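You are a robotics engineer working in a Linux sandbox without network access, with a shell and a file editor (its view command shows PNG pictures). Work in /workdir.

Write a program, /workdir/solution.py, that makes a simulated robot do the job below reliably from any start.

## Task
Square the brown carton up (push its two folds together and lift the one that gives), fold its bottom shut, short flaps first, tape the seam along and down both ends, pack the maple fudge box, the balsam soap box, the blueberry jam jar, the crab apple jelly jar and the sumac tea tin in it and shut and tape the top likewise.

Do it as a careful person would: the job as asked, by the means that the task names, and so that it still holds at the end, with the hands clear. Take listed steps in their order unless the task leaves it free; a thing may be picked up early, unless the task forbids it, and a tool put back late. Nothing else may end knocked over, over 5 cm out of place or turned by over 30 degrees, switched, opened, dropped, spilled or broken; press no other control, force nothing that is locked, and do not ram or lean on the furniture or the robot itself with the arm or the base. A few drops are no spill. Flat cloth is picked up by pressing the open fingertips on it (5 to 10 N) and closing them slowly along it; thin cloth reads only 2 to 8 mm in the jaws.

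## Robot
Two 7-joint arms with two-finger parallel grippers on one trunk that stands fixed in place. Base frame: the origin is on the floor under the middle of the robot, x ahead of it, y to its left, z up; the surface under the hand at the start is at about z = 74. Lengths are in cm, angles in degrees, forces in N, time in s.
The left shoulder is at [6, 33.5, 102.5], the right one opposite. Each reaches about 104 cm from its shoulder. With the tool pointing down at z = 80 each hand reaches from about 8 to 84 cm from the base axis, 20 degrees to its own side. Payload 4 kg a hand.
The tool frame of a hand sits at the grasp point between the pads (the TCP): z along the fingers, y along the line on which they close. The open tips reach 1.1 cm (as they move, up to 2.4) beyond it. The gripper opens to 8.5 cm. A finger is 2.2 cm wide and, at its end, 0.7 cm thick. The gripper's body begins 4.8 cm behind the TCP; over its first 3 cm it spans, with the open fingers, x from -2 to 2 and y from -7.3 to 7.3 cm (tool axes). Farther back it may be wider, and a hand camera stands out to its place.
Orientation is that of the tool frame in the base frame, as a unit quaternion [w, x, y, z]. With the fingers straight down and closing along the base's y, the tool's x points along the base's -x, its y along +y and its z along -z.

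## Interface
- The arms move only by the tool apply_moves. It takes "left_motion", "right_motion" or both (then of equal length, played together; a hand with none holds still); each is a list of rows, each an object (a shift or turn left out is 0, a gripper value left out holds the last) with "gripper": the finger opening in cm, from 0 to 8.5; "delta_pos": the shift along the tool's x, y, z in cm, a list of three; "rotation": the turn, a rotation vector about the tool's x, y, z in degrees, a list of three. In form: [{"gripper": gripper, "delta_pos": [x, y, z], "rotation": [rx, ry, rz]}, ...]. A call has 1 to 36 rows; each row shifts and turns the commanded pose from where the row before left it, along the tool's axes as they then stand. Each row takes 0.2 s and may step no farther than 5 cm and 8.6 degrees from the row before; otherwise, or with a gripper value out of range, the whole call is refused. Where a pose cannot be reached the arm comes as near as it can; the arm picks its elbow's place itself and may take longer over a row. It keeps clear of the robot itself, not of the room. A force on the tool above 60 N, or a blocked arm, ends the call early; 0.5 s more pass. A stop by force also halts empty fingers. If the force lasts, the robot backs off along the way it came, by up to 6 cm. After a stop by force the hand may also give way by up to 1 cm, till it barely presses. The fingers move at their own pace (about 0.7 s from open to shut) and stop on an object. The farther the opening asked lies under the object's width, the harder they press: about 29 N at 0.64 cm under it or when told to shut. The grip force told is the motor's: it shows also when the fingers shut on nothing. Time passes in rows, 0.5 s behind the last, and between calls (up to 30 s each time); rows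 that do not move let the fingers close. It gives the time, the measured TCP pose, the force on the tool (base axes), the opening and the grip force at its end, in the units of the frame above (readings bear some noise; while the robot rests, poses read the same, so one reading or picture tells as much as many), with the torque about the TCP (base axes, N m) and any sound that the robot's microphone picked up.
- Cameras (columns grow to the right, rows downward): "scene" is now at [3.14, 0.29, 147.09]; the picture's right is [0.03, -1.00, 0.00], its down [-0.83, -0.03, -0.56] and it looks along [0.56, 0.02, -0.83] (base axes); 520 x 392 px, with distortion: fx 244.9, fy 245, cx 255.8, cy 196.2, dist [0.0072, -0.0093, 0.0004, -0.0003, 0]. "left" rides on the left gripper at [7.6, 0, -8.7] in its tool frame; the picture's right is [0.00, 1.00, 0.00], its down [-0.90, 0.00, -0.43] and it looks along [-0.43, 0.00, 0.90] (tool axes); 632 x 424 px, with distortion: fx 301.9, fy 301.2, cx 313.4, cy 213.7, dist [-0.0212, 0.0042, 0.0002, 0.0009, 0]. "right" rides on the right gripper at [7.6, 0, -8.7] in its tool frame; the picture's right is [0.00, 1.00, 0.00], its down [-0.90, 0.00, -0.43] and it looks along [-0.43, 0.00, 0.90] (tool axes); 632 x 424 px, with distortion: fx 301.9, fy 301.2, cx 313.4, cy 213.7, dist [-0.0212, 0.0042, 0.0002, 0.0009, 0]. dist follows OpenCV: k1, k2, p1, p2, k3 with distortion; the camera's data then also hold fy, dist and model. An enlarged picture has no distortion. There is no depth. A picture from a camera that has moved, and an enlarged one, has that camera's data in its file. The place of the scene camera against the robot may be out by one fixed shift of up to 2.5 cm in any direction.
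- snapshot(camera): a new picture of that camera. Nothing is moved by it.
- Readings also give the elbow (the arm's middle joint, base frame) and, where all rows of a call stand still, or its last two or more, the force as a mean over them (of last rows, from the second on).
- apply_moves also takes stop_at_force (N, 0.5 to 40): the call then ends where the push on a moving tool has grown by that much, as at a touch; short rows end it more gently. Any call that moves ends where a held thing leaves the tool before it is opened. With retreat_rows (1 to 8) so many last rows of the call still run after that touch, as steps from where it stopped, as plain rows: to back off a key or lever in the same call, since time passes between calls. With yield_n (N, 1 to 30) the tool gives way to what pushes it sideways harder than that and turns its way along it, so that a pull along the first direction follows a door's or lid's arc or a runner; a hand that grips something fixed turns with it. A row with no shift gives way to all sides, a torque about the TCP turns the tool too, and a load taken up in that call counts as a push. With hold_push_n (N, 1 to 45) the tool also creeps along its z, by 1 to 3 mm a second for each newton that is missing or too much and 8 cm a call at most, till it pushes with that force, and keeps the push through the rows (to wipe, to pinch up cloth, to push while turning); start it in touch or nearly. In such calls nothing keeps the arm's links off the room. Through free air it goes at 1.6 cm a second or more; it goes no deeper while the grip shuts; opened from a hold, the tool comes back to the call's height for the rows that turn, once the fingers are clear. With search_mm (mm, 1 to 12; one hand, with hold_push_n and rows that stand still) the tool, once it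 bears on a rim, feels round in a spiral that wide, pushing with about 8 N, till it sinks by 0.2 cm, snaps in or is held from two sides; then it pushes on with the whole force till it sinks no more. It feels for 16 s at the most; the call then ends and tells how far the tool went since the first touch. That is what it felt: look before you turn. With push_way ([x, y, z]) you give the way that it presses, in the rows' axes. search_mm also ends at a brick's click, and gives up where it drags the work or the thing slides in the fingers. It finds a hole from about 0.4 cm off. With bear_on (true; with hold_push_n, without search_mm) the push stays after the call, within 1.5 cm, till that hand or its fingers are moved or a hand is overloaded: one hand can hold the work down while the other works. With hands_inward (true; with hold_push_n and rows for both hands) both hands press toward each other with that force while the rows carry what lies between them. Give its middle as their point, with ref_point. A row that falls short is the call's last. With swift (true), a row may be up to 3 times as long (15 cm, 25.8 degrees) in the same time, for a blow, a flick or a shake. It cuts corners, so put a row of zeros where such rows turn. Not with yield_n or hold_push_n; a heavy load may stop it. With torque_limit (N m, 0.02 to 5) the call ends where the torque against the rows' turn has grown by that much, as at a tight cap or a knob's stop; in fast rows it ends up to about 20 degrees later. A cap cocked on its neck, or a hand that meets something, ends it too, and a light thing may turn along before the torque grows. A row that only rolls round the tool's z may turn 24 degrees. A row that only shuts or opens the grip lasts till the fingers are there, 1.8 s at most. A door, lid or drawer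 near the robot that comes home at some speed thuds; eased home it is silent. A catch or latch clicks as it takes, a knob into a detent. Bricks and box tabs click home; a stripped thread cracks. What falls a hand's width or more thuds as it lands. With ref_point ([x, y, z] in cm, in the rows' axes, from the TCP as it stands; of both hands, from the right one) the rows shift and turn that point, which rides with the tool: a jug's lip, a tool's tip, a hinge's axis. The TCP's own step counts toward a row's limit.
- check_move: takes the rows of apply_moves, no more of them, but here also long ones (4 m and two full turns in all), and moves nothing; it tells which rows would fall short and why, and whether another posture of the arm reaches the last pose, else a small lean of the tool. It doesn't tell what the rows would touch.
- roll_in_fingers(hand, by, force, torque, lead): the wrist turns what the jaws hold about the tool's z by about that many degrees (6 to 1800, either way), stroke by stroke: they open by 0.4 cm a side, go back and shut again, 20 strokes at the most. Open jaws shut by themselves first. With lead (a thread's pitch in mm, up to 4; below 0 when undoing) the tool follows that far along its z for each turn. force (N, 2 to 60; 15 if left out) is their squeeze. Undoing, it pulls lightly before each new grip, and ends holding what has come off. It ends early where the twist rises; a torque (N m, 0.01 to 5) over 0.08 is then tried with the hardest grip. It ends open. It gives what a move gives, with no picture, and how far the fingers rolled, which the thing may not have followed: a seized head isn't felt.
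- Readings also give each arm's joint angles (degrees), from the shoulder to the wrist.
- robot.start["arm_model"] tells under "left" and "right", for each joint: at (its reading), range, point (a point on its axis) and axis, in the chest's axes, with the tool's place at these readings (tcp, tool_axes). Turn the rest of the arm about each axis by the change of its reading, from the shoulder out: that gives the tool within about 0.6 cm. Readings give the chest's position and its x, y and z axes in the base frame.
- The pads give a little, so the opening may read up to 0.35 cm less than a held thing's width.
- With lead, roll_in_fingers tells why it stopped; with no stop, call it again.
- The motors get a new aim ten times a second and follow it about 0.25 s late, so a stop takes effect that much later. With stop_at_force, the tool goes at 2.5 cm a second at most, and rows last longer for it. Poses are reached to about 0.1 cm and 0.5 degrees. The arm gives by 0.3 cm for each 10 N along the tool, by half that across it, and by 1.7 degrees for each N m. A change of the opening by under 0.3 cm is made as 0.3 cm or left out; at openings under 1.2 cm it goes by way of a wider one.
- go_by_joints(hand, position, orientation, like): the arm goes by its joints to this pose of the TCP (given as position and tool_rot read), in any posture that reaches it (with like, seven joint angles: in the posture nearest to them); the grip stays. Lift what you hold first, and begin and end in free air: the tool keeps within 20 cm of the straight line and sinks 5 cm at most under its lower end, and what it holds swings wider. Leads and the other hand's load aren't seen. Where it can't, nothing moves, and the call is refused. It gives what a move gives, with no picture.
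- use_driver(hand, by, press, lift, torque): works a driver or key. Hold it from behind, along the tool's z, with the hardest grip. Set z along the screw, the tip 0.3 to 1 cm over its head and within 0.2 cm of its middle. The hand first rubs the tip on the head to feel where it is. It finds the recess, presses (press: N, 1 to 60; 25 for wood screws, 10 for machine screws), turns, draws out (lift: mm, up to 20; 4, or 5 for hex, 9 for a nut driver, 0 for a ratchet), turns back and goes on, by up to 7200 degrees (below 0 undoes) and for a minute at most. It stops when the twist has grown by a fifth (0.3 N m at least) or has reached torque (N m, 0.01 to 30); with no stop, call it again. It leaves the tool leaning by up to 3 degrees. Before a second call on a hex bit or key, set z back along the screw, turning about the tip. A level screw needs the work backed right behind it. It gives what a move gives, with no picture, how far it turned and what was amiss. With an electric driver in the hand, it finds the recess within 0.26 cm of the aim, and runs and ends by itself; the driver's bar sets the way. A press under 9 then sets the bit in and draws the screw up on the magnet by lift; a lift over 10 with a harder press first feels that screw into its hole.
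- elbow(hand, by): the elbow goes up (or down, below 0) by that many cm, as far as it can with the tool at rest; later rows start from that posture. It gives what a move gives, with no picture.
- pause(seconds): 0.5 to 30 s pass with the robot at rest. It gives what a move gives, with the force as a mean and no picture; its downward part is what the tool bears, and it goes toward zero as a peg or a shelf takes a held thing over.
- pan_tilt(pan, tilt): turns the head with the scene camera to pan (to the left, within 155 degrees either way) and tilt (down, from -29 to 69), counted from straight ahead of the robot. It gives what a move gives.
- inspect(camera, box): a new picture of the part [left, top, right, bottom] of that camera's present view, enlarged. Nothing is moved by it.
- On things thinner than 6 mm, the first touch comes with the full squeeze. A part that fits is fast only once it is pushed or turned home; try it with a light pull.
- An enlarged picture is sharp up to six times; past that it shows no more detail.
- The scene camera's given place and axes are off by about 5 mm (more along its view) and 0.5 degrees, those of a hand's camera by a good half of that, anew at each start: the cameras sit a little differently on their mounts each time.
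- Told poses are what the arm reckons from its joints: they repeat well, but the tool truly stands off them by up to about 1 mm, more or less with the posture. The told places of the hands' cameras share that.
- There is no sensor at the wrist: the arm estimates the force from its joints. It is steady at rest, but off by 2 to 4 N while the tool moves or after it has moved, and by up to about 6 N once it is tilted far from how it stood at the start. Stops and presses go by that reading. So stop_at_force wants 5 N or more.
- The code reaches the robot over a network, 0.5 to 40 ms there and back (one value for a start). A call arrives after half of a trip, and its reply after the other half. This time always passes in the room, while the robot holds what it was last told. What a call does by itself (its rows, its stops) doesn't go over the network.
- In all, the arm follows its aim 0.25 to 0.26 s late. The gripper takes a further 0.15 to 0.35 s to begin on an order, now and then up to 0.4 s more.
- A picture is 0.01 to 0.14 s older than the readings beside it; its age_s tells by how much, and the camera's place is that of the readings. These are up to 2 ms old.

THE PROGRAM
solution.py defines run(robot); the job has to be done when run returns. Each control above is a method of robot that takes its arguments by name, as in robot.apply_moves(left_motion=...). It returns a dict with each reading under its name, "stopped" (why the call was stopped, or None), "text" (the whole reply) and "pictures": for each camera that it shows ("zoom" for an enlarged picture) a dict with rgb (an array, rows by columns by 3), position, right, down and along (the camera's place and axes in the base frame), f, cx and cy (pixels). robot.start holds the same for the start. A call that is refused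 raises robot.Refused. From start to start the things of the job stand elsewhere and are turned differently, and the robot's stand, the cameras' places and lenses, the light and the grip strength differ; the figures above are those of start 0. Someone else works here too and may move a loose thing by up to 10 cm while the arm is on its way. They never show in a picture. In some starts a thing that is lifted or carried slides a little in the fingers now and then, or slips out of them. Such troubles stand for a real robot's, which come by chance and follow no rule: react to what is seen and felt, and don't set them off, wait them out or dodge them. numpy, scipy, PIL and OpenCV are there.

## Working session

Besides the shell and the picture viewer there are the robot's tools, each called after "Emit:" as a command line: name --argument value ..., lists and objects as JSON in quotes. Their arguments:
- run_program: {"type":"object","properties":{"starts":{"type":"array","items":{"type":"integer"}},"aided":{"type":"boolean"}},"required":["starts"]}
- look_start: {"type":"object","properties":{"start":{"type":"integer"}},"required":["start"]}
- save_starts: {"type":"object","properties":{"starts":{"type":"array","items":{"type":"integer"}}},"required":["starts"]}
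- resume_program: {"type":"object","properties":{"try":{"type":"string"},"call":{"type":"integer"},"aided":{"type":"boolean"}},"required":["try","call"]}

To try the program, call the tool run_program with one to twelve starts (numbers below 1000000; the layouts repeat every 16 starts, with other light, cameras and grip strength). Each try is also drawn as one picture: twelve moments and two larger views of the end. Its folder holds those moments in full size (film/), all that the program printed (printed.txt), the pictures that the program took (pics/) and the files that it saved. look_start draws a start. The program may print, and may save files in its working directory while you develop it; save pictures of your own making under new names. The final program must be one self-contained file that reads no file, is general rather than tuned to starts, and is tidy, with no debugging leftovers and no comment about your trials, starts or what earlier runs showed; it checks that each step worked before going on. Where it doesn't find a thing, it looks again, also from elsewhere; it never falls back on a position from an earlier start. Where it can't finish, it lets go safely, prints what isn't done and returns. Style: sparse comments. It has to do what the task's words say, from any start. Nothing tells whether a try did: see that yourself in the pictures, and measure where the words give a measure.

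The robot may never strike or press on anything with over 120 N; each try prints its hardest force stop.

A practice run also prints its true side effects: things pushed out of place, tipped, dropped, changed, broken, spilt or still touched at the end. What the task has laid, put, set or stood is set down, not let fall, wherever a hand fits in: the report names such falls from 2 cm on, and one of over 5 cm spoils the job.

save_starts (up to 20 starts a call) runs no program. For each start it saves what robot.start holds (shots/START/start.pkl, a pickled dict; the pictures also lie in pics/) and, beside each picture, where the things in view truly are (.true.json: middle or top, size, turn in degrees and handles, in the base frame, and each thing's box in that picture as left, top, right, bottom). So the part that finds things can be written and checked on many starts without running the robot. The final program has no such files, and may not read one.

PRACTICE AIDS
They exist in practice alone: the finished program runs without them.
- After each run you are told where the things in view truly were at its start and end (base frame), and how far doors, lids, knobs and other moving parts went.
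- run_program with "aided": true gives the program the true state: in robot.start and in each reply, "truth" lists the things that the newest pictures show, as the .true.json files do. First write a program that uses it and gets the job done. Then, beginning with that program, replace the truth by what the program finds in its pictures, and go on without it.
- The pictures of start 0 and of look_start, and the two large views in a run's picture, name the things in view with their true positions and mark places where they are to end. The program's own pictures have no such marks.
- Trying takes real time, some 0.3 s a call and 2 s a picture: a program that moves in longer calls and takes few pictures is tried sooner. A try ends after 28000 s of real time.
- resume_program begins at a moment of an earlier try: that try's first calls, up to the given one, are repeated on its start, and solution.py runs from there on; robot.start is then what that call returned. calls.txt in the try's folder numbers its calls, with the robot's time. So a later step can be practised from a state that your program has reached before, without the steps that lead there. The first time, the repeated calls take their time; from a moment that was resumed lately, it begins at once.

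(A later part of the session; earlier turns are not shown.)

Emit:
run_program --starts '[67,68,70,71,72,74,75,78]' --aided true

```text
start 67: the program crashed; ended at 394 s after 198 calls; force stops 0; side effects: gift carton front bottom is still touched; picture: runs/056_start67/film.png
truly, at the start (base frame, cm): brown carton middle [42.2, -8.8, 74.2], turned -82.0 degrees; maple fudge box middle [35.2, 29.4, 75.7], turned -59.0 degrees; brown carton inside top [37.8, -9.4, 82.8], turned -82.0 degrees; balsam soap box middle [60.0, 11.5, 75.4], turned -168.0 degrees; blueberry jam jar middle [24.1, 19.0, 77.0], turned -79.0 degrees; crab apple jelly jar middle [47.2, 17.9, 77.0], turned 51.0 degrees; sumac tea tin middle [34.3, 16.7, 77.1], turned -160.0 degrees; brown carton left wall middle [41.8, -5.3, 74.9], turned to 2.0 degrees (shut 90.0, open 0.0); brown carton left top flap middle [50.7, -4.1, 74.9], turned to 0.0 degrees (shut 90.0, open 0.0); brown carton front top flap middle [51.5, -7.5, 74.2], turned to 0.0 degrees (shut 90.0, open 0.0); brown carton left bottom flap middle [32.9, -6.5, 74.9], turned to 0.0 degrees (shut 90.0, open 0.0); brown carton front bottom flap middle [32.9, -10.0, 74.2], turned to 0.0 degrees (shut 90.0, open 0.0); brown carton back wall middle [44.5, -25.6, 75.2], turned to 178.0 degrees (shut 90.0, open 0.0); brown carton back top flap middle [53.8, -24.4, 75.2], turned to 0.0 degrees (shut 90.0, open 0.0); brown carton back bottom flap middle [35.2, -26.9, 75.2], turned to 0.0 degrees (shut 90.0, open 0.0); carton leaflet middle [80.1, -13.8, 87.3], turned -94.0 degrees
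truly, at the end (base frame, cm): brown carton middle [43.4, 0.2, 87.6], turned -156.0 degrees; maple fudge box middle [35.2, 29.4, 75.7], turned -59.0 degrees; brown carton inside top [46.9, -7.7, 92.1], turned -156.0 degrees; balsam soap box middle [64.1, 15.0, 75.4], turned -168.0 degrees; blueberry jam jar middle [24.1, 19.0, 77.0], turned -79.0 degrees; crab apple jelly jar middle [46.9, 22.0, 77.0], turned 51.0 degrees; sumac tea tin middle [34.3, 16.7, 77.1], turned -160.0 degrees; brown carton front bottom flap middle [45.1, -3.7, 92.7], turned to 90.2 degrees (shut 90.0, open 0.0); brown carton left bottom flap middle [53.7, -4.5, 92.3], turned to 90.0 degrees (shut 90.0, open 0.0); brown carton right bottom flap middle [39.4, -11.1, 92.3], turned to 90.0 degrees (shut 90.0, open 0.0); brown carton back bottom flap middle [48.0, -12.0, 92.7], turned to 90.2 degrees (shut 90.0, open 0.0); brown carton left wall middle [57.7, -3.0, 87.6], turned to 87.7 degrees (shut 90.0, open 0.0); brown carton right wall middle [35.4, -12.7, 87.6], turned to 87.7 degrees (shut 90.0, open 0.0); brown carton front top flap middle [43.4, 0.2, 78.3], turned to 0.8 degrees (shut 90.0, open 0.0); brown carton back wall middle [49.7, -15.9, 87.6], turned to 92.3 degrees (shut 90.0, open 0.0); brown carton left top flap middle [57.7, -3.0, 78.7], turned to 0.0 degrees (shut 90.0, open 0.0)
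truly, parts that move: brown carton left wall turns from 90 (shut) to 0 (open) degrees: 2 at the start, 2 to 92.3 on the way, 87.7 at the end; brown carton left top flap turns from 90 (shut) to 0 (open) degrees: 0 at the start, 0 to 0 on the way, 0 at the end; brown carton front top flap turns from 90 (shut) to 0 (open) degrees: 0 at the start, 0 to 1.7 on the way, 0.8 at the end; brown carton left bottom flap turns from 90 (shut) to 0 (open) degrees: 0 at the start, 0 to 135.7 on the way, 90 at the end; brown carton front bottom flap turns from 90 (shut) to 0 (open) degrees: 0 at the start, -2.6 to 90.3 on the way, 90.2 at the end; brown carton back wall turns from 90 (shut) to 0 (open) degrees: 178 at the start, 87.7 to 178 on the way, 92.3 at the end; brown carton back top flap turns from 90 (shut) to 0 (open) degrees: 0 at the start, -0.1 to 2 on the way, 0.4 at the end; brown carton back bottom flap turns from 90 (shut) to 0 (open) degrees: 0 at the start, -0.1 to 90.3 on the way, 90.2 at the end
Traceback (most recent call last):
numpy._core._exceptions._UFuncOutputCastingError: Cannot cast ufunc 'multiply' output from dtype('float64') to dtype('bool') with casting rule 'same_kind'

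During handling of the above exception, another exception occurred:

Traceback (most recent call last):
  File "solution.py", line 1827, in run
    job.do(step) if hasattr(job, 'do') else step()
                                            ~~~~^^
  File "solution.py", line 1701, in tape
    seen = self.eyes.taped(self.box)
  File "solution.py", line 925, in call
    (r.c.round(1).tolist(), round(r.yaw)) if isinstance(r, Spot) else r if r is None else np.round(r, 2), 'score %.2f' % SCORE[0])
                                                                                          ~~~~~~~~^^^^^^
numpy._core._exceptions._UFuncOutputCastingError: Cannot cast ufunc 'multiply' output from dtype('float64') to dtype('bool') with casting rule 'same_kind'

start 68: the program crashed; ended at 450 s after 214 calls; force stops 0; side effects: gift carton front bottom is still touched; picture: runs/056_start68/film.png
truly, at the start (base frame, cm): brown carton middle [38.1, -19.8, 74.2], turned -96.0 degrees; maple fudge box middle [46.0, 13.7, 75.7], turned -22.0 degrees; brown carton inside top [33.7, -19.3, 82.8], turned -96.0 degrees; balsam soap box middle [57.5, 1.7, 75.4], turned -158.0 degrees; blueberry jam jar middle [35.3, 0.0, 77.0], turned 162.0 degrees; crab apple jelly jar middle [34.8, 19.5, 77.0], turned -158.0 degrees; sumac tea tin middle [43.9, -0.2, 77.1], turned -43.0 degrees; brown carton front top flap middle [47.5, -20.7, 74.2], turned to 0.0 degrees (shut 90.0, open 0.0); brown carton back top flap middle [45.8, -37.6, 75.2], turned to 0.0 degrees (shut 90.0, open 0.0); brown carton left top flap middle [47.4, -17.2, 74.9], turned to 0.0 degrees (shut 90.0, open 0.0); brown carton back wall middle [36.5, -36.7, 75.2], turned to 178.0 degrees (shut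 90.0, open 0.0); brown carton left wall middle [38.5, -16.3, 74.9], turned to 2.0 degrees (shut 90.0, open 0.0); brown carton left bottom flap middle [29.5, -15.4, 74.9], turned to 0.0 degrees (shut 90.0, open 0.0); brown carton front bottom flap middle [28.8, -18.9, 74.2], turned to 0.0 degrees (shut 90.0, open 0.0); brown carton back bottom flap middle [27.1, -35.8, 75.2], turned to 0.0 degrees (shut 90.0, open 0.0); carton leaflet middle [83.3, -23.7, 87.3], turned -98.0 degrees
truly, at the end (base frame, cm): brown carton middle [44.0, -0.4, 87.6], turned -157.0 degrees; maple fudge box middle [56.5, 22.1, 75.7], turned -22.0 degrees; brown carton inside top [47.4, -8.4, 92.1], turned -157.0 degrees; balsam soap box middle [66.9, 12.0, 75.4], turned -158.0 degrees; blueberry jam jar middle [44.6, 25.0, 77.0], turned 162.0 degrees; crab apple jelly jar middle [34.8, 19.5, 77.0], turned -158.0 degrees; sumac tea tin middle [29.7, 11.0, 77.1], turned -44.0 degrees; brown carton front bottom flap middle [45.7, -4.4, 92.7], turned to 90.2 degrees (shut 90.0, open 0.0); brown carton left bottom flap middle [54.3, -5.3, 92.3], turned to 90.0 degrees (shut 90.0, open 0.0); brown carton right bottom flap middle [39.9, -11.7, 92.3], turned to 90.0 degrees (shut 90.0, open 0.0); brown carton back bottom flap middle [48.5, -12.7, 92.7], turned to 90.2 degrees (shut 90.0, open 0.0); brown carton left wall middle [58.3, -3.8, 87.6], turned to 87.7 degrees (shut 90.0, open 0.0); brown carton right wall middle [35.9, -13.2, 87.6], turned to 87.7 degrees (shut 90.0, open 0.0); brown carton front top flap middle [44.0, -0.4, 78.3], turned to -0.2 degrees (shut 90.0, open 0.0); brown carton back wall middle [50.2, -16.7, 87.6], turned to 92.3 degrees (shut 90.0, open 0.0); brown carton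 left top flap middle [58.3, -3.8, 78.7], turned to 0.0 degrees (shut 90.0, open 0.0)
truly, parts that move: brown carton front top flap turns from 90 (shut) to 0 (open) degrees: 0 at the start, -0.5 to 1.3 on the way, -0.2 at the end; brown carton back top flap turns from 90 (shut) to 0 (open) degrees: 0 at the start, -0.1 to 2.3 on the way, 1.3 at the end; brown carton left top flap turns from 90 (shut) to 0 (open) degrees: 0 at the start, 0 to 0 on the way, 0 at the end; brown carton back wall turns from 90 (shut) to 0 (open) degrees: 178 at the start, 87.8 to 178 on the way, 92.3 at the end; brown carton left wall turns from 90 (shut) to 0 (open) degrees: 2 at the start, 2 to 92.2 on the way, 87.7 at the end; brown carton left bottom flap turns from 90 (shut) to 0 (open) degrees: 0 at the start, 0 to 135.8 on the way, 90 at the end; brown carton front bottom flap turns from 90 (shut) to 0 (open) degrees: 0 at the start, -2.5 to 90.3 on the way, 90.2 at the end; brown carton back bottom flap turns from 90 (shut) to 0 (open) degrees: 0 at the start, -0.1 to 90.3 on the way, 90.2 at the end
Traceback (most recent call last):
numpy._core._exceptions._UFuncOutputCastingError: Cannot cast ufunc 'multiply' output from dtype('float64') to dtype('bool') with casting rule 'same_kind'

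During handling of the above exception, another exception occurred:

Traceback (most recent call last):
  File "solution.py", line 1827, in run
    job.do(step) if hasattr(job, 'do') else step()
                                            ~~~~^^
  File "solution.py", line 1701, in tape
    seen = self.eyes.taped(self.box)
  File "solution.py", line 925, in call
    (r.c.round(1).tolist(), round(r.yaw)) if isinstance(r, Spot) else r if r is None else np.round(r, 2), 'score %.2f' % SCORE[0])
                                                                                          ~~~~~~~~^^^^^^
numpy._core._exceptions._UFuncOutputCastingError: Cannot cast ufunc 'multiply' output from dtype('float64') to dtype('bool') with casting rule 'same_kind'

start 70: the program crashed; ended at 395 s after 191 calls; force stops 0; side effects: gift carton front bottom is still touched; picture: runs/056_start70/film.png
truly, at the start (base frame, cm): brown carton middle [52.0, -3.5, 74.2], turned -109.0 degrees; maple fudge box middle [45.2, 27.0, 75.7], turned 107.0 degrees; brown carton inside top [47.8, -2.1, 82.8], turned -109.0 degrees; balsam soap box middle [57.8, 15.6, 75.4], turned 133.0 degrees; blueberry jam jar middle [47.3, 15.2, 77.0], turned 153.0 degrees; crab apple jelly jar middle [37.6, 32.0, 77.0], turned -179.0 degrees; sumac tea tin middle [58.0, 25.9, 77.1], turned 27.0 degrees; brown carton front bottom flap middle [43.1, -0.5, 74.2], turned to 0.0 degrees (shut 90.0, open 0.0); brown carton left bottom flap middle [44.6, 2.7, 74.9], turned to 0.0 degrees (shut 90.0, open 0.0); brown carton left wall middle [53.2, -0.2, 74.9], turned to 2.0 degrees (shut 90.0, open 0.0); brown carton back bottom flap middle [37.7, -16.6, 75.2], turned to 0.0 degrees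 (shut 90.0, open 0.0); brown carton back wall middle [46.6, -19.6, 75.2], turned to 178.0 degrees (shut 90.0, open 0.0); brown carton left top flap middle [61.7, -3.0, 74.9], turned to 0.0 degrees (shut 90.0, open 0.0); brown carton front top flap middle [60.9, -6.5, 74.2], turned to 0.0 degrees (shut 90.0, open 0.0); brown carton back top flap middle [55.5, -22.6, 75.2], turned to 0.0 degrees (shut 90.0, open 0.0); carton leaflet middle [81.8, -14.8, 87.3], turned -81.0 degrees
truly, at the end (base frame, cm): brown carton middle [44.3, 0.0, 87.6], turned -157.0 degrees; maple fudge box middle [45.2, 27.0, 75.7], turned 107.0 degrees; brown carton inside top [47.7, -8.0, 92.1], turned -157.0 degrees; balsam soap box middle [65.9, 17.0, 75.4], turned 133.0 degrees; blueberry jam jar middle [39.0, 16.9, 77.0], turned 153.0 degrees; crab apple jelly jar middle [37.6, 32.0, 77.0], turned -179.0 degrees; sumac tea tin middle [58.0, 25.9, 77.1], turned 27.0 degrees; brown carton front bottom flap middle [46.0, -4.0, 92.7], turned to 90.3 degrees (shut 90.0, open 0.0); brown carton left bottom flap middle [54.6, -4.9, 92.3], turned to 90.0 degrees (shut 90.0, open 0.0); brown carton right bottom flap middle [40.2, -11.4, 92.3], turned to 90.0 degrees (shut 90.0, open 0.0); brown carton back bottom flap middle [48.8, -12.3, 92.7], turned to 90.2 degrees (shut 90.0, open 0.0); brown carton left wall middle [58.6, -3.3, 87.6], turned to 87.7 degrees (shut 90.0, open 0.0); brown carton right wall middle [36.2, -12.9, 87.6], turned to 87.7 degrees (shut 90.0, open 0.0); brown carton front top flap middle [44.3, 0.0, 78.3], turned to 0.0 degrees (shut 90.0, open 0.0); brown carton back wall middle [50.5, -16.2, 87.6], turned to 92.3 degrees (shut 90.0, open 0.0); brown carton left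 top flap middle [58.6, -3.3, 78.7], turned to 0.0 degrees (shut 90.0, open 0.0)
truly, parts that move: brown carton front bottom flap turns from 90 (shut) to 0 (open) degrees: 0 at the start, -1.5 to 90.3 on the way, 90.3 at the end; brown carton left bottom flap turns from 90 (shut) to 0 (open) degrees: 0 at the start, 0 to 133.3 on the way, 90 at the end; brown carton left wall turns from 90 (shut) to 0 (open) degrees: 2 at the start, 2 to 91 on the way, 87.7 at the end; brown carton back bottom flap turns from 90 (shut) to 0 (open) degrees: 0 at the start, -0.2 to 90.3 on the way, 90.2 at the end; brown carton back wall turns from 90 (shut) to 0 (open) degrees: 178 at the start, 89 to 178 on the way, 92.3 at the end; brown carton left top flap turns from 90 (shut) to 0 (open) degrees: 0 at the start, 0 to 0 on the way, 0 at the end; brown carton front top flap turns from 90 (shut) to 0 (open) degrees: 0 at the start, -0.6 to 1.8 on the way, 0 at the end; brown carton back top flap turns from 90 (shut) to 0 (open) degrees: 0 at the start, -0.8 to 1 on the way, -0.7 at the end
Traceback (most recent call last):
numpy._core._exceptions._UFuncOutputCastingError: Cannot cast ufunc 'multiply' output from dtype('float64') to dtype('bool') with casting rule 'same_kind'

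During handling of the above exception, another exception occurred:

Traceback (most recent call last):
  File "solution.py", line 1827, in run
    job.do(step) if hasattr(job, 'do') else step()
                                            ~~~~^^
  File "solution.py", line 1701, in tape
    seen = self.eyes.taped(self.box)
  File "solution.py", line 925, in call
    (r.c.round(1).tolist(), round(r.yaw)) if isinstance(r, Spot) else r if r is None else np.round(r, 2), 'score %.2f' % SCORE[0])
                                                                                          ~~~~~~~~^^^^^^
numpy._core._exceptions._UFuncOutputCastingError: Cannot cast ufunc 'multiply' output from dtype('float64') to dtype('bool') with casting rule 'same_kind'

start 71: the program crashed; ended at 411 s after 195 calls; force stops 0; side effects: gift carton front bottom is still touched; picture: runs/056_start71/film.png
truly, at the start (base frame, cm): brown carton middle [42.0, -9.5, 74.2], turned -90.0 degrees; maple fudge box middle [49.1, 7.8, 75.7], turned -24.0 degrees; brown carton inside top [37.5, -9.5, 82.8], turned -90.0 degrees; balsam soap box middle [48.7, 28.8, 75.4], turned -76.0 degrees; blueberry jam jar middle [61.5, 16.0, 77.0], turned -51.0 degrees; crab apple jelly jar middle [28.8, 28.1, 77.0], turned 13.0 degrees; sumac tea tin middle [28.4, 7.9, 77.1], turned -94.0 degrees; brown carton left wall middle [42.0, -6.0, 74.9], turned to 2.0 degrees (shut 90.0, open 0.0); brown carton left top flap middle [51.0, -6.0, 74.9], turned to 0.0 degrees (shut 90.0, open 0.0); brown carton front top flap middle [51.4, -9.5, 74.2], turned to 0.0 degrees (shut 90.0, open 0.0); brown carton left bottom flap middle [33.0, -6.0, 74.9], turned to 0.0 degrees (shut 90.0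, open 0.0); brown carton front bottom flap middle [32.6, -9.5, 74.2], turned to 0.0 degrees (shut 90.0, open 0.0); brown carton back wall middle [42.0, -26.5, 75.2], turned to 178.0 degrees (shut 90.0, open 0.0); brown carton back top flap middle [51.4, -26.5, 75.2], turned to 0.0 degrees (shut 90.0, open 0.0); brown carton back bottom flap middle [32.6, -26.5, 75.2], turned to 0.0 degrees (shut 90.0, open 0.0); carton leaflet middle [82.9, -18.0, 87.3], turned -90.0 degrees
truly, at the end (base frame, cm): brown carton middle [44.0, -0.2, 87.6], turned -157.0 degrees; maple fudge box middle [39.0, 14.9, 75.7], turned -24.0 degrees; brown carton inside top [47.4, -8.2, 92.1], turned -157.0 degrees; balsam soap box middle [48.7, 28.8, 75.4], turned -76.0 degrees; blueberry jam jar middle [61.5, 16.0, 77.0], turned -51.0 degrees; crab apple jelly jar middle [28.8, 28.1, 77.0], turned 13.0 degrees; sumac tea tin middle [38.9, 26.0, 77.1], turned -94.0 degrees; brown carton front bottom flap middle [45.7, -4.1, 92.7], turned to 90.3 degrees (shut 90.0, open 0.0); brown carton left bottom flap middle [54.2, -5.1, 92.3], turned to 90.0 degrees (shut 90.0, open 0.0); brown carton right bottom flap middle [39.9, -11.5, 92.3], turned to 90.0 degrees (shut 90.0, open 0.0); brown carton back bottom flap middle [48.4, -12.4, 92.7], turned to 90.2 degrees (shut 90.0, open 0.0); brown carton left wall middle [58.3, -3.6, 87.6], turned to 87.7 degrees (shut 90.0, open 0.0); brown carton right wall middle [35.8, -13.0, 87.6], turned to 87.7 degrees (shut 90.0, open 0.0); brown carton front top flap middle [44.0, -0.2, 78.3], turned to 0.0 degrees (shut 90.0, open 0.0); brown carton back wall middle [50.1, -16.4, 87.6], turned to 92.3 degrees (shut 90.0, open 0.0); brown carton left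 top flap middle [58.3, -3.6, 78.7], turned to 0.0 degrees (shut 90.0, open 0.0)
truly, parts that move: brown carton left wall turns from 90 (shut) to 0 (open) degrees: 2 at the start, 2 to 90 on the way, 87.7 at the end; brown carton left top flap turns from 90 (shut) to 0 (open) degrees: 0 at the start, 0 to 0 on the way, 0 at the end; brown carton front top flap turns from 90 (shut) to 0 (open) degrees: 0 at the start, -0.1 to 1.6 on the way, 0 at the end; brown carton left bottom flap turns from 90 (shut) to 0 (open) degrees: 0 at the start, 0 to 136.1 on the way, 90 at the end; brown carton front bottom flap turns from 90 (shut) to 0 (open) degrees: 0 at the start, -3.1 to 90.3 on the way, 90.3 at the end; brown carton back wall turns from 90 (shut) to 0 (open) degrees: 178 at the start, 90 to 178 on the way, 92.3 at the end; brown carton back top flap turns from 90 (shut) to 0 (open) degrees: 0 at the start, -0.5 to 1.3 on the way, -0.4 at the end; brown carton back bottom flap turns from 90 (shut) to 0 (open) degrees: 0 at the start, -0.3 to 90.3 on the way, 90.2 at the end
Traceback (most recent call last):
numpy._core._exceptions._UFuncOutputCastingError: Cannot cast ufunc 'multiply' output from dtype('float64') to dtype('bool') with casting rule 'same_kind'

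During handling of the above exception, another exception occurred:

Traceback (most recent call last):
  File "solution.py", line 1827, in run
    job.do(step) if hasattr(job, 'do') else step()
                                            ~~~~^^
  File "solution.py", line 1701, in tape
    seen = self.eyes.taped(self.box)
  File "solution.py", line 925, in call
    (r.c.round(1).tolist(), round(r.yaw)) if isinstance(r, Spot) else r if r is None else np.round(r, 2), 'score %.2f' % SCORE[0])
                                                                                          ~~~~~~~~^^^^^^
numpy._core._exceptions._UFuncOutputCastingError: Cannot cast ufunc 'multiply' output from dtype('float64') to dtype('bool') with casting rule 'same_kind'

start 72: the program crashed; ended at 413 s after 204 calls; force stops 0; side effects: gift carton front bottom is still touched; picture: runs/056_start72/film.png
truly, at the start (base frame, cm): brown carton middle [34.2, -12.2, 74.2], turned -80.0 degrees; maple fudge box middle [51.1, 15.9, 75.7], turned -129.0 degrees; brown carton inside top [29.8, -13.0, 82.8], turned -80.0 degrees; balsam soap box middle [60.6, 2.6, 75.4], turned -82.0 degrees; blueberry jam jar middle [34.1, 8.7, 77.0], turned -43.0 degrees; crab apple jelly jar middle [24.6, 14.5, 77.0], turned 13.0 degrees; sumac tea tin middle [52.1, -1.5, 77.1], turned 65.0 degrees; brown carton back top flap middle [46.4, -27.3, 75.2], turned to 0.0 degrees (shut 90.0, open 0.0); brown carton back wall middle [37.2, -28.9, 75.2], turned to 178.0 degrees (shut 90.0, open 0.0); brown carton front top flap middle [43.4, -10.5, 74.2], turned to 0.0 degrees (shut 90.0, open 0.0); brown carton left top flap middle [42.4, -7.1, 74.9], turned to 0.0 degrees (shut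 90.0, open 0.0); brown carton back bottom flap middle [27.9, -30.6, 75.2], turned to 0.0 degrees (shut 90.0, open 0.0); brown carton left wall middle [33.6, -8.7, 74.9], turned to 2.0 degrees (shut 90.0, open 0.0); carton leaflet middle [77.3, -35.6, 87.3], turned -96.0 degrees; brown carton front bottom flap middle [25.0, -13.8, 74.2], turned to 0.0 degrees (shut 90.0, open 0.0); brown carton left bottom flap middle [24.7, -10.3, 74.9], turned to 0.0 degrees (shut 90.0, open 0.0)
truly, at the end (base frame, cm): brown carton middle [43.4, 0.4, 87.6], turned -156.0 degrees; maple fudge box middle [48.0, 24.1, 75.7], turned -129.0 degrees; brown carton inside top [46.9, -7.5, 92.1], turned -156.0 degrees; balsam soap box middle [60.1, 26.1, 75.4], turned -82.0 degrees; blueberry jam jar middle [34.1, 8.7, 77.0], turned -43.0 degrees; crab apple jelly jar middle [24.6, 14.5, 77.0], turned 13.0 degrees; sumac tea tin middle [62.9, 15.1, 77.1], turned 65.0 degrees; brown carton front bottom flap middle [45.2, -3.5, 92.7], turned to 90.2 degrees (shut 90.0, open 0.0); brown carton left bottom flap middle [53.8, -4.4, 92.3], turned to 90.0 degrees (shut 90.0, open 0.0); brown carton right bottom flap middle [39.5, -11.0, 92.3], turned to 90.0 degrees (shut 90.0, open 0.0); brown carton back bottom flap middle [48.1, -11.8, 92.7], turned to 90.2 degrees (shut 90.0, open 0.0); brown carton left wall middle [57.8, -2.8, 87.6], turned to 87.7 degrees (shut 90.0, open 0.0); brown carton right wall middle [35.5, -12.5, 87.6], turned to 87.7 degrees (shut 90.0, open 0.0); brown carton front top flap middle [43.4, 0.4, 78.3], turned to 0.1 degrees (shut 90.0, open 0.0); brown carton back wall middle [49.8, -15.7, 87.6], turned to 92.3 degrees (shut 90.0, open 0.0); brown carton left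 top flap middle [57.8, -2.8, 78.7], turned to 0.0 degrees (shut 90.0, open 0.0)
truly, parts that move: brown carton back top flap turns from 90 (shut) to 0 (open) degrees: 0 at the start, -0.4 to 1.3 on the way, -0.3 at the end; brown carton back wall turns from 90 (shut) to 0 (open) degrees: 178 at the start, 88.2 to 178 on the way, 92.3 at the end; brown carton front top flap turns from 90 (shut) to 0 (open) degrees: 0 at the start, -0.3 to 1.4 on the way, 0.1 at the end; brown carton left top flap turns from 90 (shut) to 0 (open) degrees: 0 at the start, 0 to 0 on the way, 0 at the end; brown carton back bottom flap turns from 90 (shut) to 0 (open) degrees: 0 at the start, -0.4 to 90.3 on the way, 90.2 at the end; brown carton left wall turns from 90 (shut) to 0 (open) degrees: 2 at the start, 2 to 91.8 on the way, 87.7 at the end; brown carton front bottom flap turns from 90 (shut) to 0 (open) degrees: 0 at the start, -2.4 to 90.3 on the way, 90.2 at the end; brown carton left bottom flap turns from 90 (shut) to 0 (open) degrees: 0 at the start, 0 to 134.6 on the way, 90 at the end
Traceback (most recent call last):
numpy._core._exceptions._UFuncOutputCastingError: Cannot cast ufunc 'multiply' output from dtype('float64') to dtype('bool') with casting rule 'same_kind'

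During handling of the above exception, another exception occurred:

Traceback (most recent call last):
  File "solution.py", line 1827, in run
    job.do(step) if hasattr(job, 'do') else step()
                                            ~~~~^^
  File "solution.py", line 1701, in tape
    seen = self.eyes.taped(self.box)
  File "solution.py", line 925, in call
    (r.c.round(1).tolist(), round(r.yaw)) if isinstance(r, Spot) else r if r is None else np.round(r, 2), 'score %.2f' % SCORE[0])
                                                                                          ~~~~~~~~^^^^^^
numpy._core._exceptions._UFuncOutputCastingError: Cannot cast ufunc 'multiply' output from dtype('float64') to dtype('bool') with casting rule 'same_kind'

start 74: the program crashed; ended at 440 s after 212 calls; force stops 0; side effects: gift carton front bottom is still touched; picture: runs/056_start74/film.png
truly, at the start (base frame, cm): brown carton middle [52.0, -19.5, 74.2], turned -90.0 degrees; maple fudge box middle [45.8, 15.6, 75.7], turned 120.0 degrees; brown carton inside top [47.5, -19.5, 82.8], turned -90.0 degrees; balsam soap box middle [62.2, 8.2, 75.4], turned -139.0 degrees; blueberry jam jar middle [40.0, -1.2, 77.0], turned -109.0 degrees; crab apple jelly jar middle [72.4, 4.5, 77.0], turned 136.0 degrees; sumac tea tin middle [52.9, -4.4, 77.1], turned -91.0 degrees; brown carton back wall middle [52.0, -36.5, 75.2], turned to 178.0 degrees (shut 90.0, open 0.0); brown carton back bottom flap middle [42.6, -36.5, 75.2], turned to 0.0 degrees (shut 90.0, open 0.0); brown carton back top flap middle [61.4, -36.5, 75.2], turned to 0.0 degrees (shut 90.0, open 0.0); brown carton front bottom flap middle [42.6, -19.5, 74.2], turned to 0.0 degrees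 (shut 90.0, open 0.0); brown carton left wall middle [52.0, -16.0, 74.9], turned to 2.0 degrees (shut 90.0, open 0.0); brown carton left bottom flap middle [43.0, -16.0, 74.9], turned to 0.0 degrees (shut 90.0, open 0.0); brown carton front top flap middle [61.4, -19.5, 74.2], turned to 0.0 degrees (shut 90.0, open 0.0); brown carton left top flap middle [61.0, -16.0, 74.9], turned to 0.0 degrees (shut 90.0, open 0.0); red tape gun middle [53.9, -62.8, 76.9], turned 5.0 degrees
truly, at the end (base frame, cm): brown carton middle [45.9, -1.4, 87.6], turned -159.0 degrees; maple fudge box middle [41.0, 14.0, 75.7], turned 120.0 degrees; brown carton inside top [49.0, -9.5, 92.1], turned -159.0 degrees; balsam soap box middle [68.8, 21.0, 75.4], turned -139.0 degrees; blueberry jam jar middle [40.0, 26.0, 77.0], turned -108.0 degrees; crab apple jelly jar middle [72.4, 4.5, 77.0], turned 136.0 degrees; sumac tea tin middle [57.8, 18.1, 77.1], turned -91.0 degrees; brown carton front bottom flap middle [47.4, -5.4, 92.7], turned to 90.2 degrees (shut 90.0, open 0.0); brown carton left bottom flap middle [56.0, -6.7, 92.3], turned to 90.0 degrees (shut 90.0, open 0.0); brown carton right bottom flap middle [41.4, -12.6, 92.3], turned to 90.0 degrees (shut 90.0, open 0.0); brown carton back bottom flap middle [49.9, -13.8, 92.7], turned to 90.2 degrees (shut 90.0, open 0.0); brown carton left wall middle [60.1, -5.3, 87.6], turned to 87.7 degrees (shut 90.0, open 0.0); brown carton right wall middle [37.3, -14.0, 87.6], turned to 87.7 degrees (shut 90.0, open 0.0); brown carton front top flap middle [45.9, -1.4, 78.3], turned to 0.5 degrees (shut 90.0, open 0.0); brown carton back wall middle [51.5, -17.8, 87.6], turned to 92.3 degrees (shut 90.0, open 0.0); brown carton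 left top flap middle [60.1, -5.3, 78.7], turned to 0.0 degrees (shut 90.0, open 0.0)
truly, parts that move: brown carton back wall turns from 90 (shut) to 0 (open) degrees: 178 at the start, 88.6 to 178 on the way, 92.3 at the end; brown carton back bottom flap turns from 90 (shut) to 0 (open) degrees: 0 at the start, 0 to 90.3 on the way, 90.2 at the end; brown carton back top flap turns from 90 (shut) to 0 (open) degrees: 0 at the start, -0.4 to 1 on the way, -0.3 at the end; brown carton front bottom flap turns from 90 (shut) to 0 (open) degrees: 0 at the start, -2.5 to 90.3 on the way, 90.2 at the end; brown carton left wall turns from 90 (shut) to 0 (open) degrees: 2 at the start, 2 to 91.4 on the way, 87.7 at the end; brown carton left bottom flap turns from 90 (shut) to 0 (open) degrees: 0 at the start, 0 to 134.1 on the way, 90 at the end; brown carton front top flap turns from 90 (shut) to 0 (open) degrees: 0 at the start, 0 to 1.8 on the way, 0.5 at the end; brown carton left top flap turns from 90 (shut) to 0 (open) degrees: 0 at the start, 0 to 0 on the way, 0 at the end
Traceback (most recent call last):
numpy._core._exceptions._UFuncOutputCastingError: Cannot cast ufunc 'multiply' output from dtype('float64') to dtype('bool') with casting rule 'same_kind'

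During handling of the above exception, another exception occurred:

Traceback (most recent call last):
  File "solution.py", line 1827, in run
    job.do(step) if hasattr(job, 'do') else step()
                                            ~~~~^^
  File "solution.py", line 1701, in tape
    seen = self.eyes.taped(self.box)
  File "solution.py", line 925, in call
    (r.c.round(1).tolist(), round(r.yaw)) if isinstance(r, Spot) else r if r is None else np.round(r, 2), 'score %.2f' % SCORE[0])
                                                                                          ~~~~~~~~^^^^^^
numpy._core._exceptions._UFuncOutputCastingError: Cannot cast ufunc 'multiply' output from dtype('float64') to dtype('bool') with casting rule 'same_kind'

start 75: the program crashed; ended at 393 s after 189 calls; force stops 0; side effects: gift carton front bottom is still touched; picture: runs/056_start75/film.png
truly, at the start (base frame, cm): brown carton middle [45.2, -2.0, 74.2], turned -93.0 degrees; maple fudge box middle [44.0, 25.1, 75.7], turned -27.0 degrees; brown carton inside top [40.8, -1.8, 82.8], turned -93.0 degrees; balsam soap box middle [29.6, 29.2, 75.4], turned -100.0 degrees; blueberry jam jar middle [51.3, 36.3, 77.0], turned 178.0 degrees; crab apple jelly jar middle [38.2, 16.5, 77.0], turned -103.0 degrees; sumac tea tin middle [64.6, 20.3, 77.1], turned 143.0 degrees; brown carton left bottom flap middle [36.4, 1.9, 74.9], turned to 0.0 degrees (shut 90.0, open 0.0); brown carton front bottom flap middle [35.9, -1.6, 74.2], turned to 0.0 degrees (shut 90.0, open 0.0); brown carton left wall middle [45.4, 1.5, 74.9], turned to 2.0 degrees (shut 90.0, open 0.0); brown carton back bottom flap middle [35.1, -18.6, 75.2], turned to 0.0 degrees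 (shut 90.0, open 0.0); brown carton back wall middle [44.5, -19.0, 75.2], turned to 178.0 degrees (shut 90.0, open 0.0); brown carton left top flap middle [54.4, 1.1, 74.9], turned to 0.0 degrees (shut 90.0, open 0.0); brown carton front top flap middle [54.6, -2.5, 74.2], turned to 0.0 degrees (shut 90.0, open 0.0); brown carton back top flap middle [53.8, -19.4, 75.2], turned to 0.0 degrees (shut 90.0, open 0.0)
truly, at the end (base frame, cm): brown carton middle [43.2, 0.4, 87.6], turned -157.0 degrees; maple fudge box middle [44.0, 25.1, 75.7], turned -27.0 degrees; brown carton inside top [46.7, -7.5, 92.1], turned -157.0 degrees; balsam soap box middle [29.6, 29.2, 75.4], turned -100.0 degrees; blueberry jam jar middle [51.3, 36.3, 77.0], turned 178.0 degrees; crab apple jelly jar middle [33.9, 18.0, 77.0], turned -103.0 degrees; sumac tea tin middle [64.6, 20.3, 77.1], turned 143.0 degrees; brown carton front bottom flap middle [44.9, -3.5, 92.7], turned to 90.3 degrees (shut 90.0, open 0.0); brown carton left bottom flap middle [53.5, -4.4, 92.3], turned to 90.0 degrees (shut 90.0, open 0.0); brown carton right bottom flap middle [39.2, -10.9, 92.3], turned to 90.0 degrees (shut 90.0, open 0.0); brown carton back bottom flap middle [47.8, -11.8, 92.7], turned to 90.2 degrees (shut 90.0, open 0.0); brown carton left wall middle [57.6, -2.9, 87.6], turned to 87.7 degrees (shut 90.0, open 0.0); brown carton right wall middle [35.2, -12.5, 87.6], turned to 87.7 degrees (shut 90.0, open 0.0); brown carton front top flap middle [43.2, 0.4, 78.3], turned to 0.4 degrees (shut 90.0, open 0.0); brown carton back wall middle [49.5, -15.8, 87.6], turned to 92.3 degrees (shut 90.0, open 0.0); brown carton left top flap middle [57.6, -2.9, 78.7], turned to 0.0 degrees (shut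 90.0, open 0.0)
truly, parts that move: brown carton left bottom flap turns from 90 (shut) to 0 (open) degrees: 0 at the start, 0 to 133.9 on the way, 90 at the end; brown carton front bottom flap turns from 90 (shut) to 0 (open) degrees: 0 at the start, -2.5 to 90.3 on the way, 90.3 at the end; brown carton left wall turns from 90 (shut) to 0 (open) degrees: 2 at the start, 2 to 91.3 on the way, 87.7 at the end; brown carton back bottom flap turns from 90 (shut) to 0 (open) degrees: 0 at the start, -0.2 to 90.3 on the way, 90.2 at the end; brown carton back wall turns from 90 (shut) to 0 (open) degrees: 178 at the start, 88.7 to 178 on the way, 92.3 at the end; brown carton left top flap turns from 90 (shut) to 0 (open) degrees: 0 at the start, 0 to 0 on the way, 0 at the end; brown carton front top flap turns from 90 (shut) to 0 (open) degrees: 0 at the start, 0 to 1.5 on the way, 0.4 at the end; brown carton back top flap turns from 90 (shut) to 0 (open) degrees: 0 at the start, -0.9 to 0.6 on the way, -0.8 at the end
Traceback (most recent call last):
numpy._core._exceptions._UFuncOutputCastingError: Cannot cast ufunc 'multiply' output from dtype('float64') to dtype('bool') with casting rule 'same_kind'

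During handling of the above exception, another exception occurred:

Traceback (most recent call last):
  File "solution.py", line 1827, in run
    job.do(step) if hasattr(job, 'do') else step()
                                            ~~~~^^
  File "solution.py", line 1701, in tape
    seen = self.eyes.taped(self.box)
  File "solution.py", line 925, in call
    (r.c.round(1).tolist(), round(r.yaw)) if isinstance(r, Spot) else r if r is None else np.round(r, 2), 'score %.2f' % SCORE[0])
                                                                                          ~~~~~~~~^^^^^^
numpy._core._exceptions._UFuncOutputCastingError: Cannot cast ufunc 'multiply' output from dtype('float64') to dtype('bool') with casting rule 'same_kind'

start 78: the program crashed; ended at 366 s after 169 calls; force stops 0; side effects: gift carton front bottom is still touched; picture: runs/056_start78/film.png
truly, at the start (base frame, cm): brown carton middle [42.3, -2.1, 74.2], turned -94.0 degrees; maple fudge box middle [54.7, 30.8, 75.7], turned 92.0 degrees; brown carton inside top [37.8, -1.8, 82.8], turned -94.0 degrees; balsam soap box middle [52.7, 20.1, 75.4], turned -37.0 degrees; blueberry jam jar middle [20.7, 7.7, 77.0], turned -47.0 degrees; crab apple jelly jar middle [27.9, 32.1, 77.0], turned -4.0 degrees; sumac tea tin middle [43.9, 32.8, 77.1], turned -143.0 degrees; brown carton left bottom flap middle [33.6, 2.0, 74.9], turned to 0.0 degrees (shut 90.0, open 0.0); brown carton left wall middle [42.6, 1.4, 74.9], turned to 2.0 degrees (shut 90.0, open 0.0); brown carton front bottom flap middle [32.9, -1.4, 74.2], turned to 0.0 degrees (shut 90.0, open 0.0); brown carton back bottom flap middle [31.7, -18.4, 75.2], turned to 0.0 degrees (shut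 90.0, open 0.0); brown carton back wall middle [41.0, -19.1, 75.2], turned to 178.0 degrees (shut 90.0, open 0.0); brown carton left top flap middle [51.5, 0.7, 74.9], turned to 0.0 degrees (shut 90.0, open 0.0); brown carton front top flap middle [51.6, -2.8, 74.2], turned to 0.0 degrees (shut 90.0, open 0.0); brown carton back top flap middle [50.4, -19.8, 75.2], turned to 0.0 degrees (shut 90.0, open 0.0)
truly, at the end (base frame, cm): brown carton middle [39.5, 3.4, 87.6], turned -151.0 degrees; maple fudge box middle [54.7, 30.8, 75.7], turned 92.0 degrees; brown carton inside top [43.7, -4.1, 92.1], turned -151.0 degrees; balsam soap box middle [52.7, 20.1, 75.4], turned -37.0 degrees; blueberry jam jar middle [20.7, 7.7, 77.0], turned -47.0 degrees; crab apple jelly jar middle [27.9, 32.1, 77.0], turned -4.0 degrees; sumac tea tin middle [43.9, 32.8, 77.1], turned -143.0 degrees; brown carton front bottom flap middle [41.6, -0.3, 92.7], turned to 90.3 degrees (shut 90.0, open 0.0); brown carton left bottom flap middle [50.3, -0.3, 92.3], turned to 90.0 degrees (shut 90.0, open 0.0); brown carton right bottom flap middle [36.7, -8.3, 92.3], turned to 90.0 degrees (shut 90.0, open 0.0); brown carton back bottom flap middle [45.3, -8.3, 92.7], turned to 90.2 degrees (shut 90.0, open 0.0); brown carton left wall middle [54.1, 1.6, 87.6], turned to 87.7 degrees (shut 90.0, open 0.0); brown carton right wall middle [32.8, -10.2, 87.6], turned to 87.7 degrees (shut 90.0, open 0.0); brown carton front top flap middle [39.5, 3.4, 78.3], turned to 0.5 degrees (shut 90.0, open 0.0); brown carton back wall middle [47.4, -12.0, 87.6], turned to 92.3 degrees (shut 90.0, open 0.0); brown carton left top flap middle [54.1, 1.6, 78.7], turned to -0.0 degrees (shut 90.0, open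 0.0)
truly, parts that move: brown carton left bottom flap turns from 90 (shut) to 0 (open) degrees: 0 at the start, 0 to 135.5 on the way, 90 at the end; brown carton left wall turns from 90 (shut) to 0 (open) degrees: 2 at the start, 2 to 93.3 on the way, 87.7 at the end; brown carton front bottom flap turns from 90 (shut) to 0 (open) degrees: 0 at the start, -3.3 to 90.3 on the way, 90.3 at the end; brown carton back bottom flap turns from 90 (shut) to 0 (open) degrees: 0 at the start, 0 to 90.3 on the way, 90.2 at the end; brown carton back wall turns from 90 (shut) to 0 (open) degrees: 178 at the start, 86.7 to 178 on the way, 92.3 at the end; brown carton left top flap turns from 90 (shut) to 0 (open) degrees: 0 at the start, 0 to 0 on the way, -0 at the end; brown carton front top flap turns from 90 (shut) to 0 (open) degrees: 0 at the start, 0 to 2.2 on the way, 0.5 at the end; brown carton back top flap turns from 90 (shut) to 0 (open) degrees: 0 at the start, -0.6 to 1.5 on the way, -0.5 at the end
Traceback (most recent call last):
numpy._core._exceptions._UFuncOutputCastingError: Cannot cast ufunc 'multiply' output from dtype('float64') to dtype('bool') with casting rule 'same_kind'

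During handling of the above exception, another exception occurred:

Traceback (most recent call last):
  File "solution.py", line 1827, in run
    job.do(step) if hasattr(job, 'do') else step()
                                            ~~~~^^
  File "solution.py", line 1701, in tape
    seen = self.eyes.taped(self.box)
  File "solution.py", line 925, in call
    (r.c.round(1).tolist(), round(r.yaw)) if isinstance(r, Spot) else r if r is None else np.round(r, 2), 'score %.2f' % SCORE[0])
                                                                                          ~~~~~~~~^^^^^^
numpy._core._exceptions._UFuncOutputCastingError: Cannot cast ufunc 'multiply' output from dtype('float64') to dtype('bool') with casting rule 'same_kind'
```

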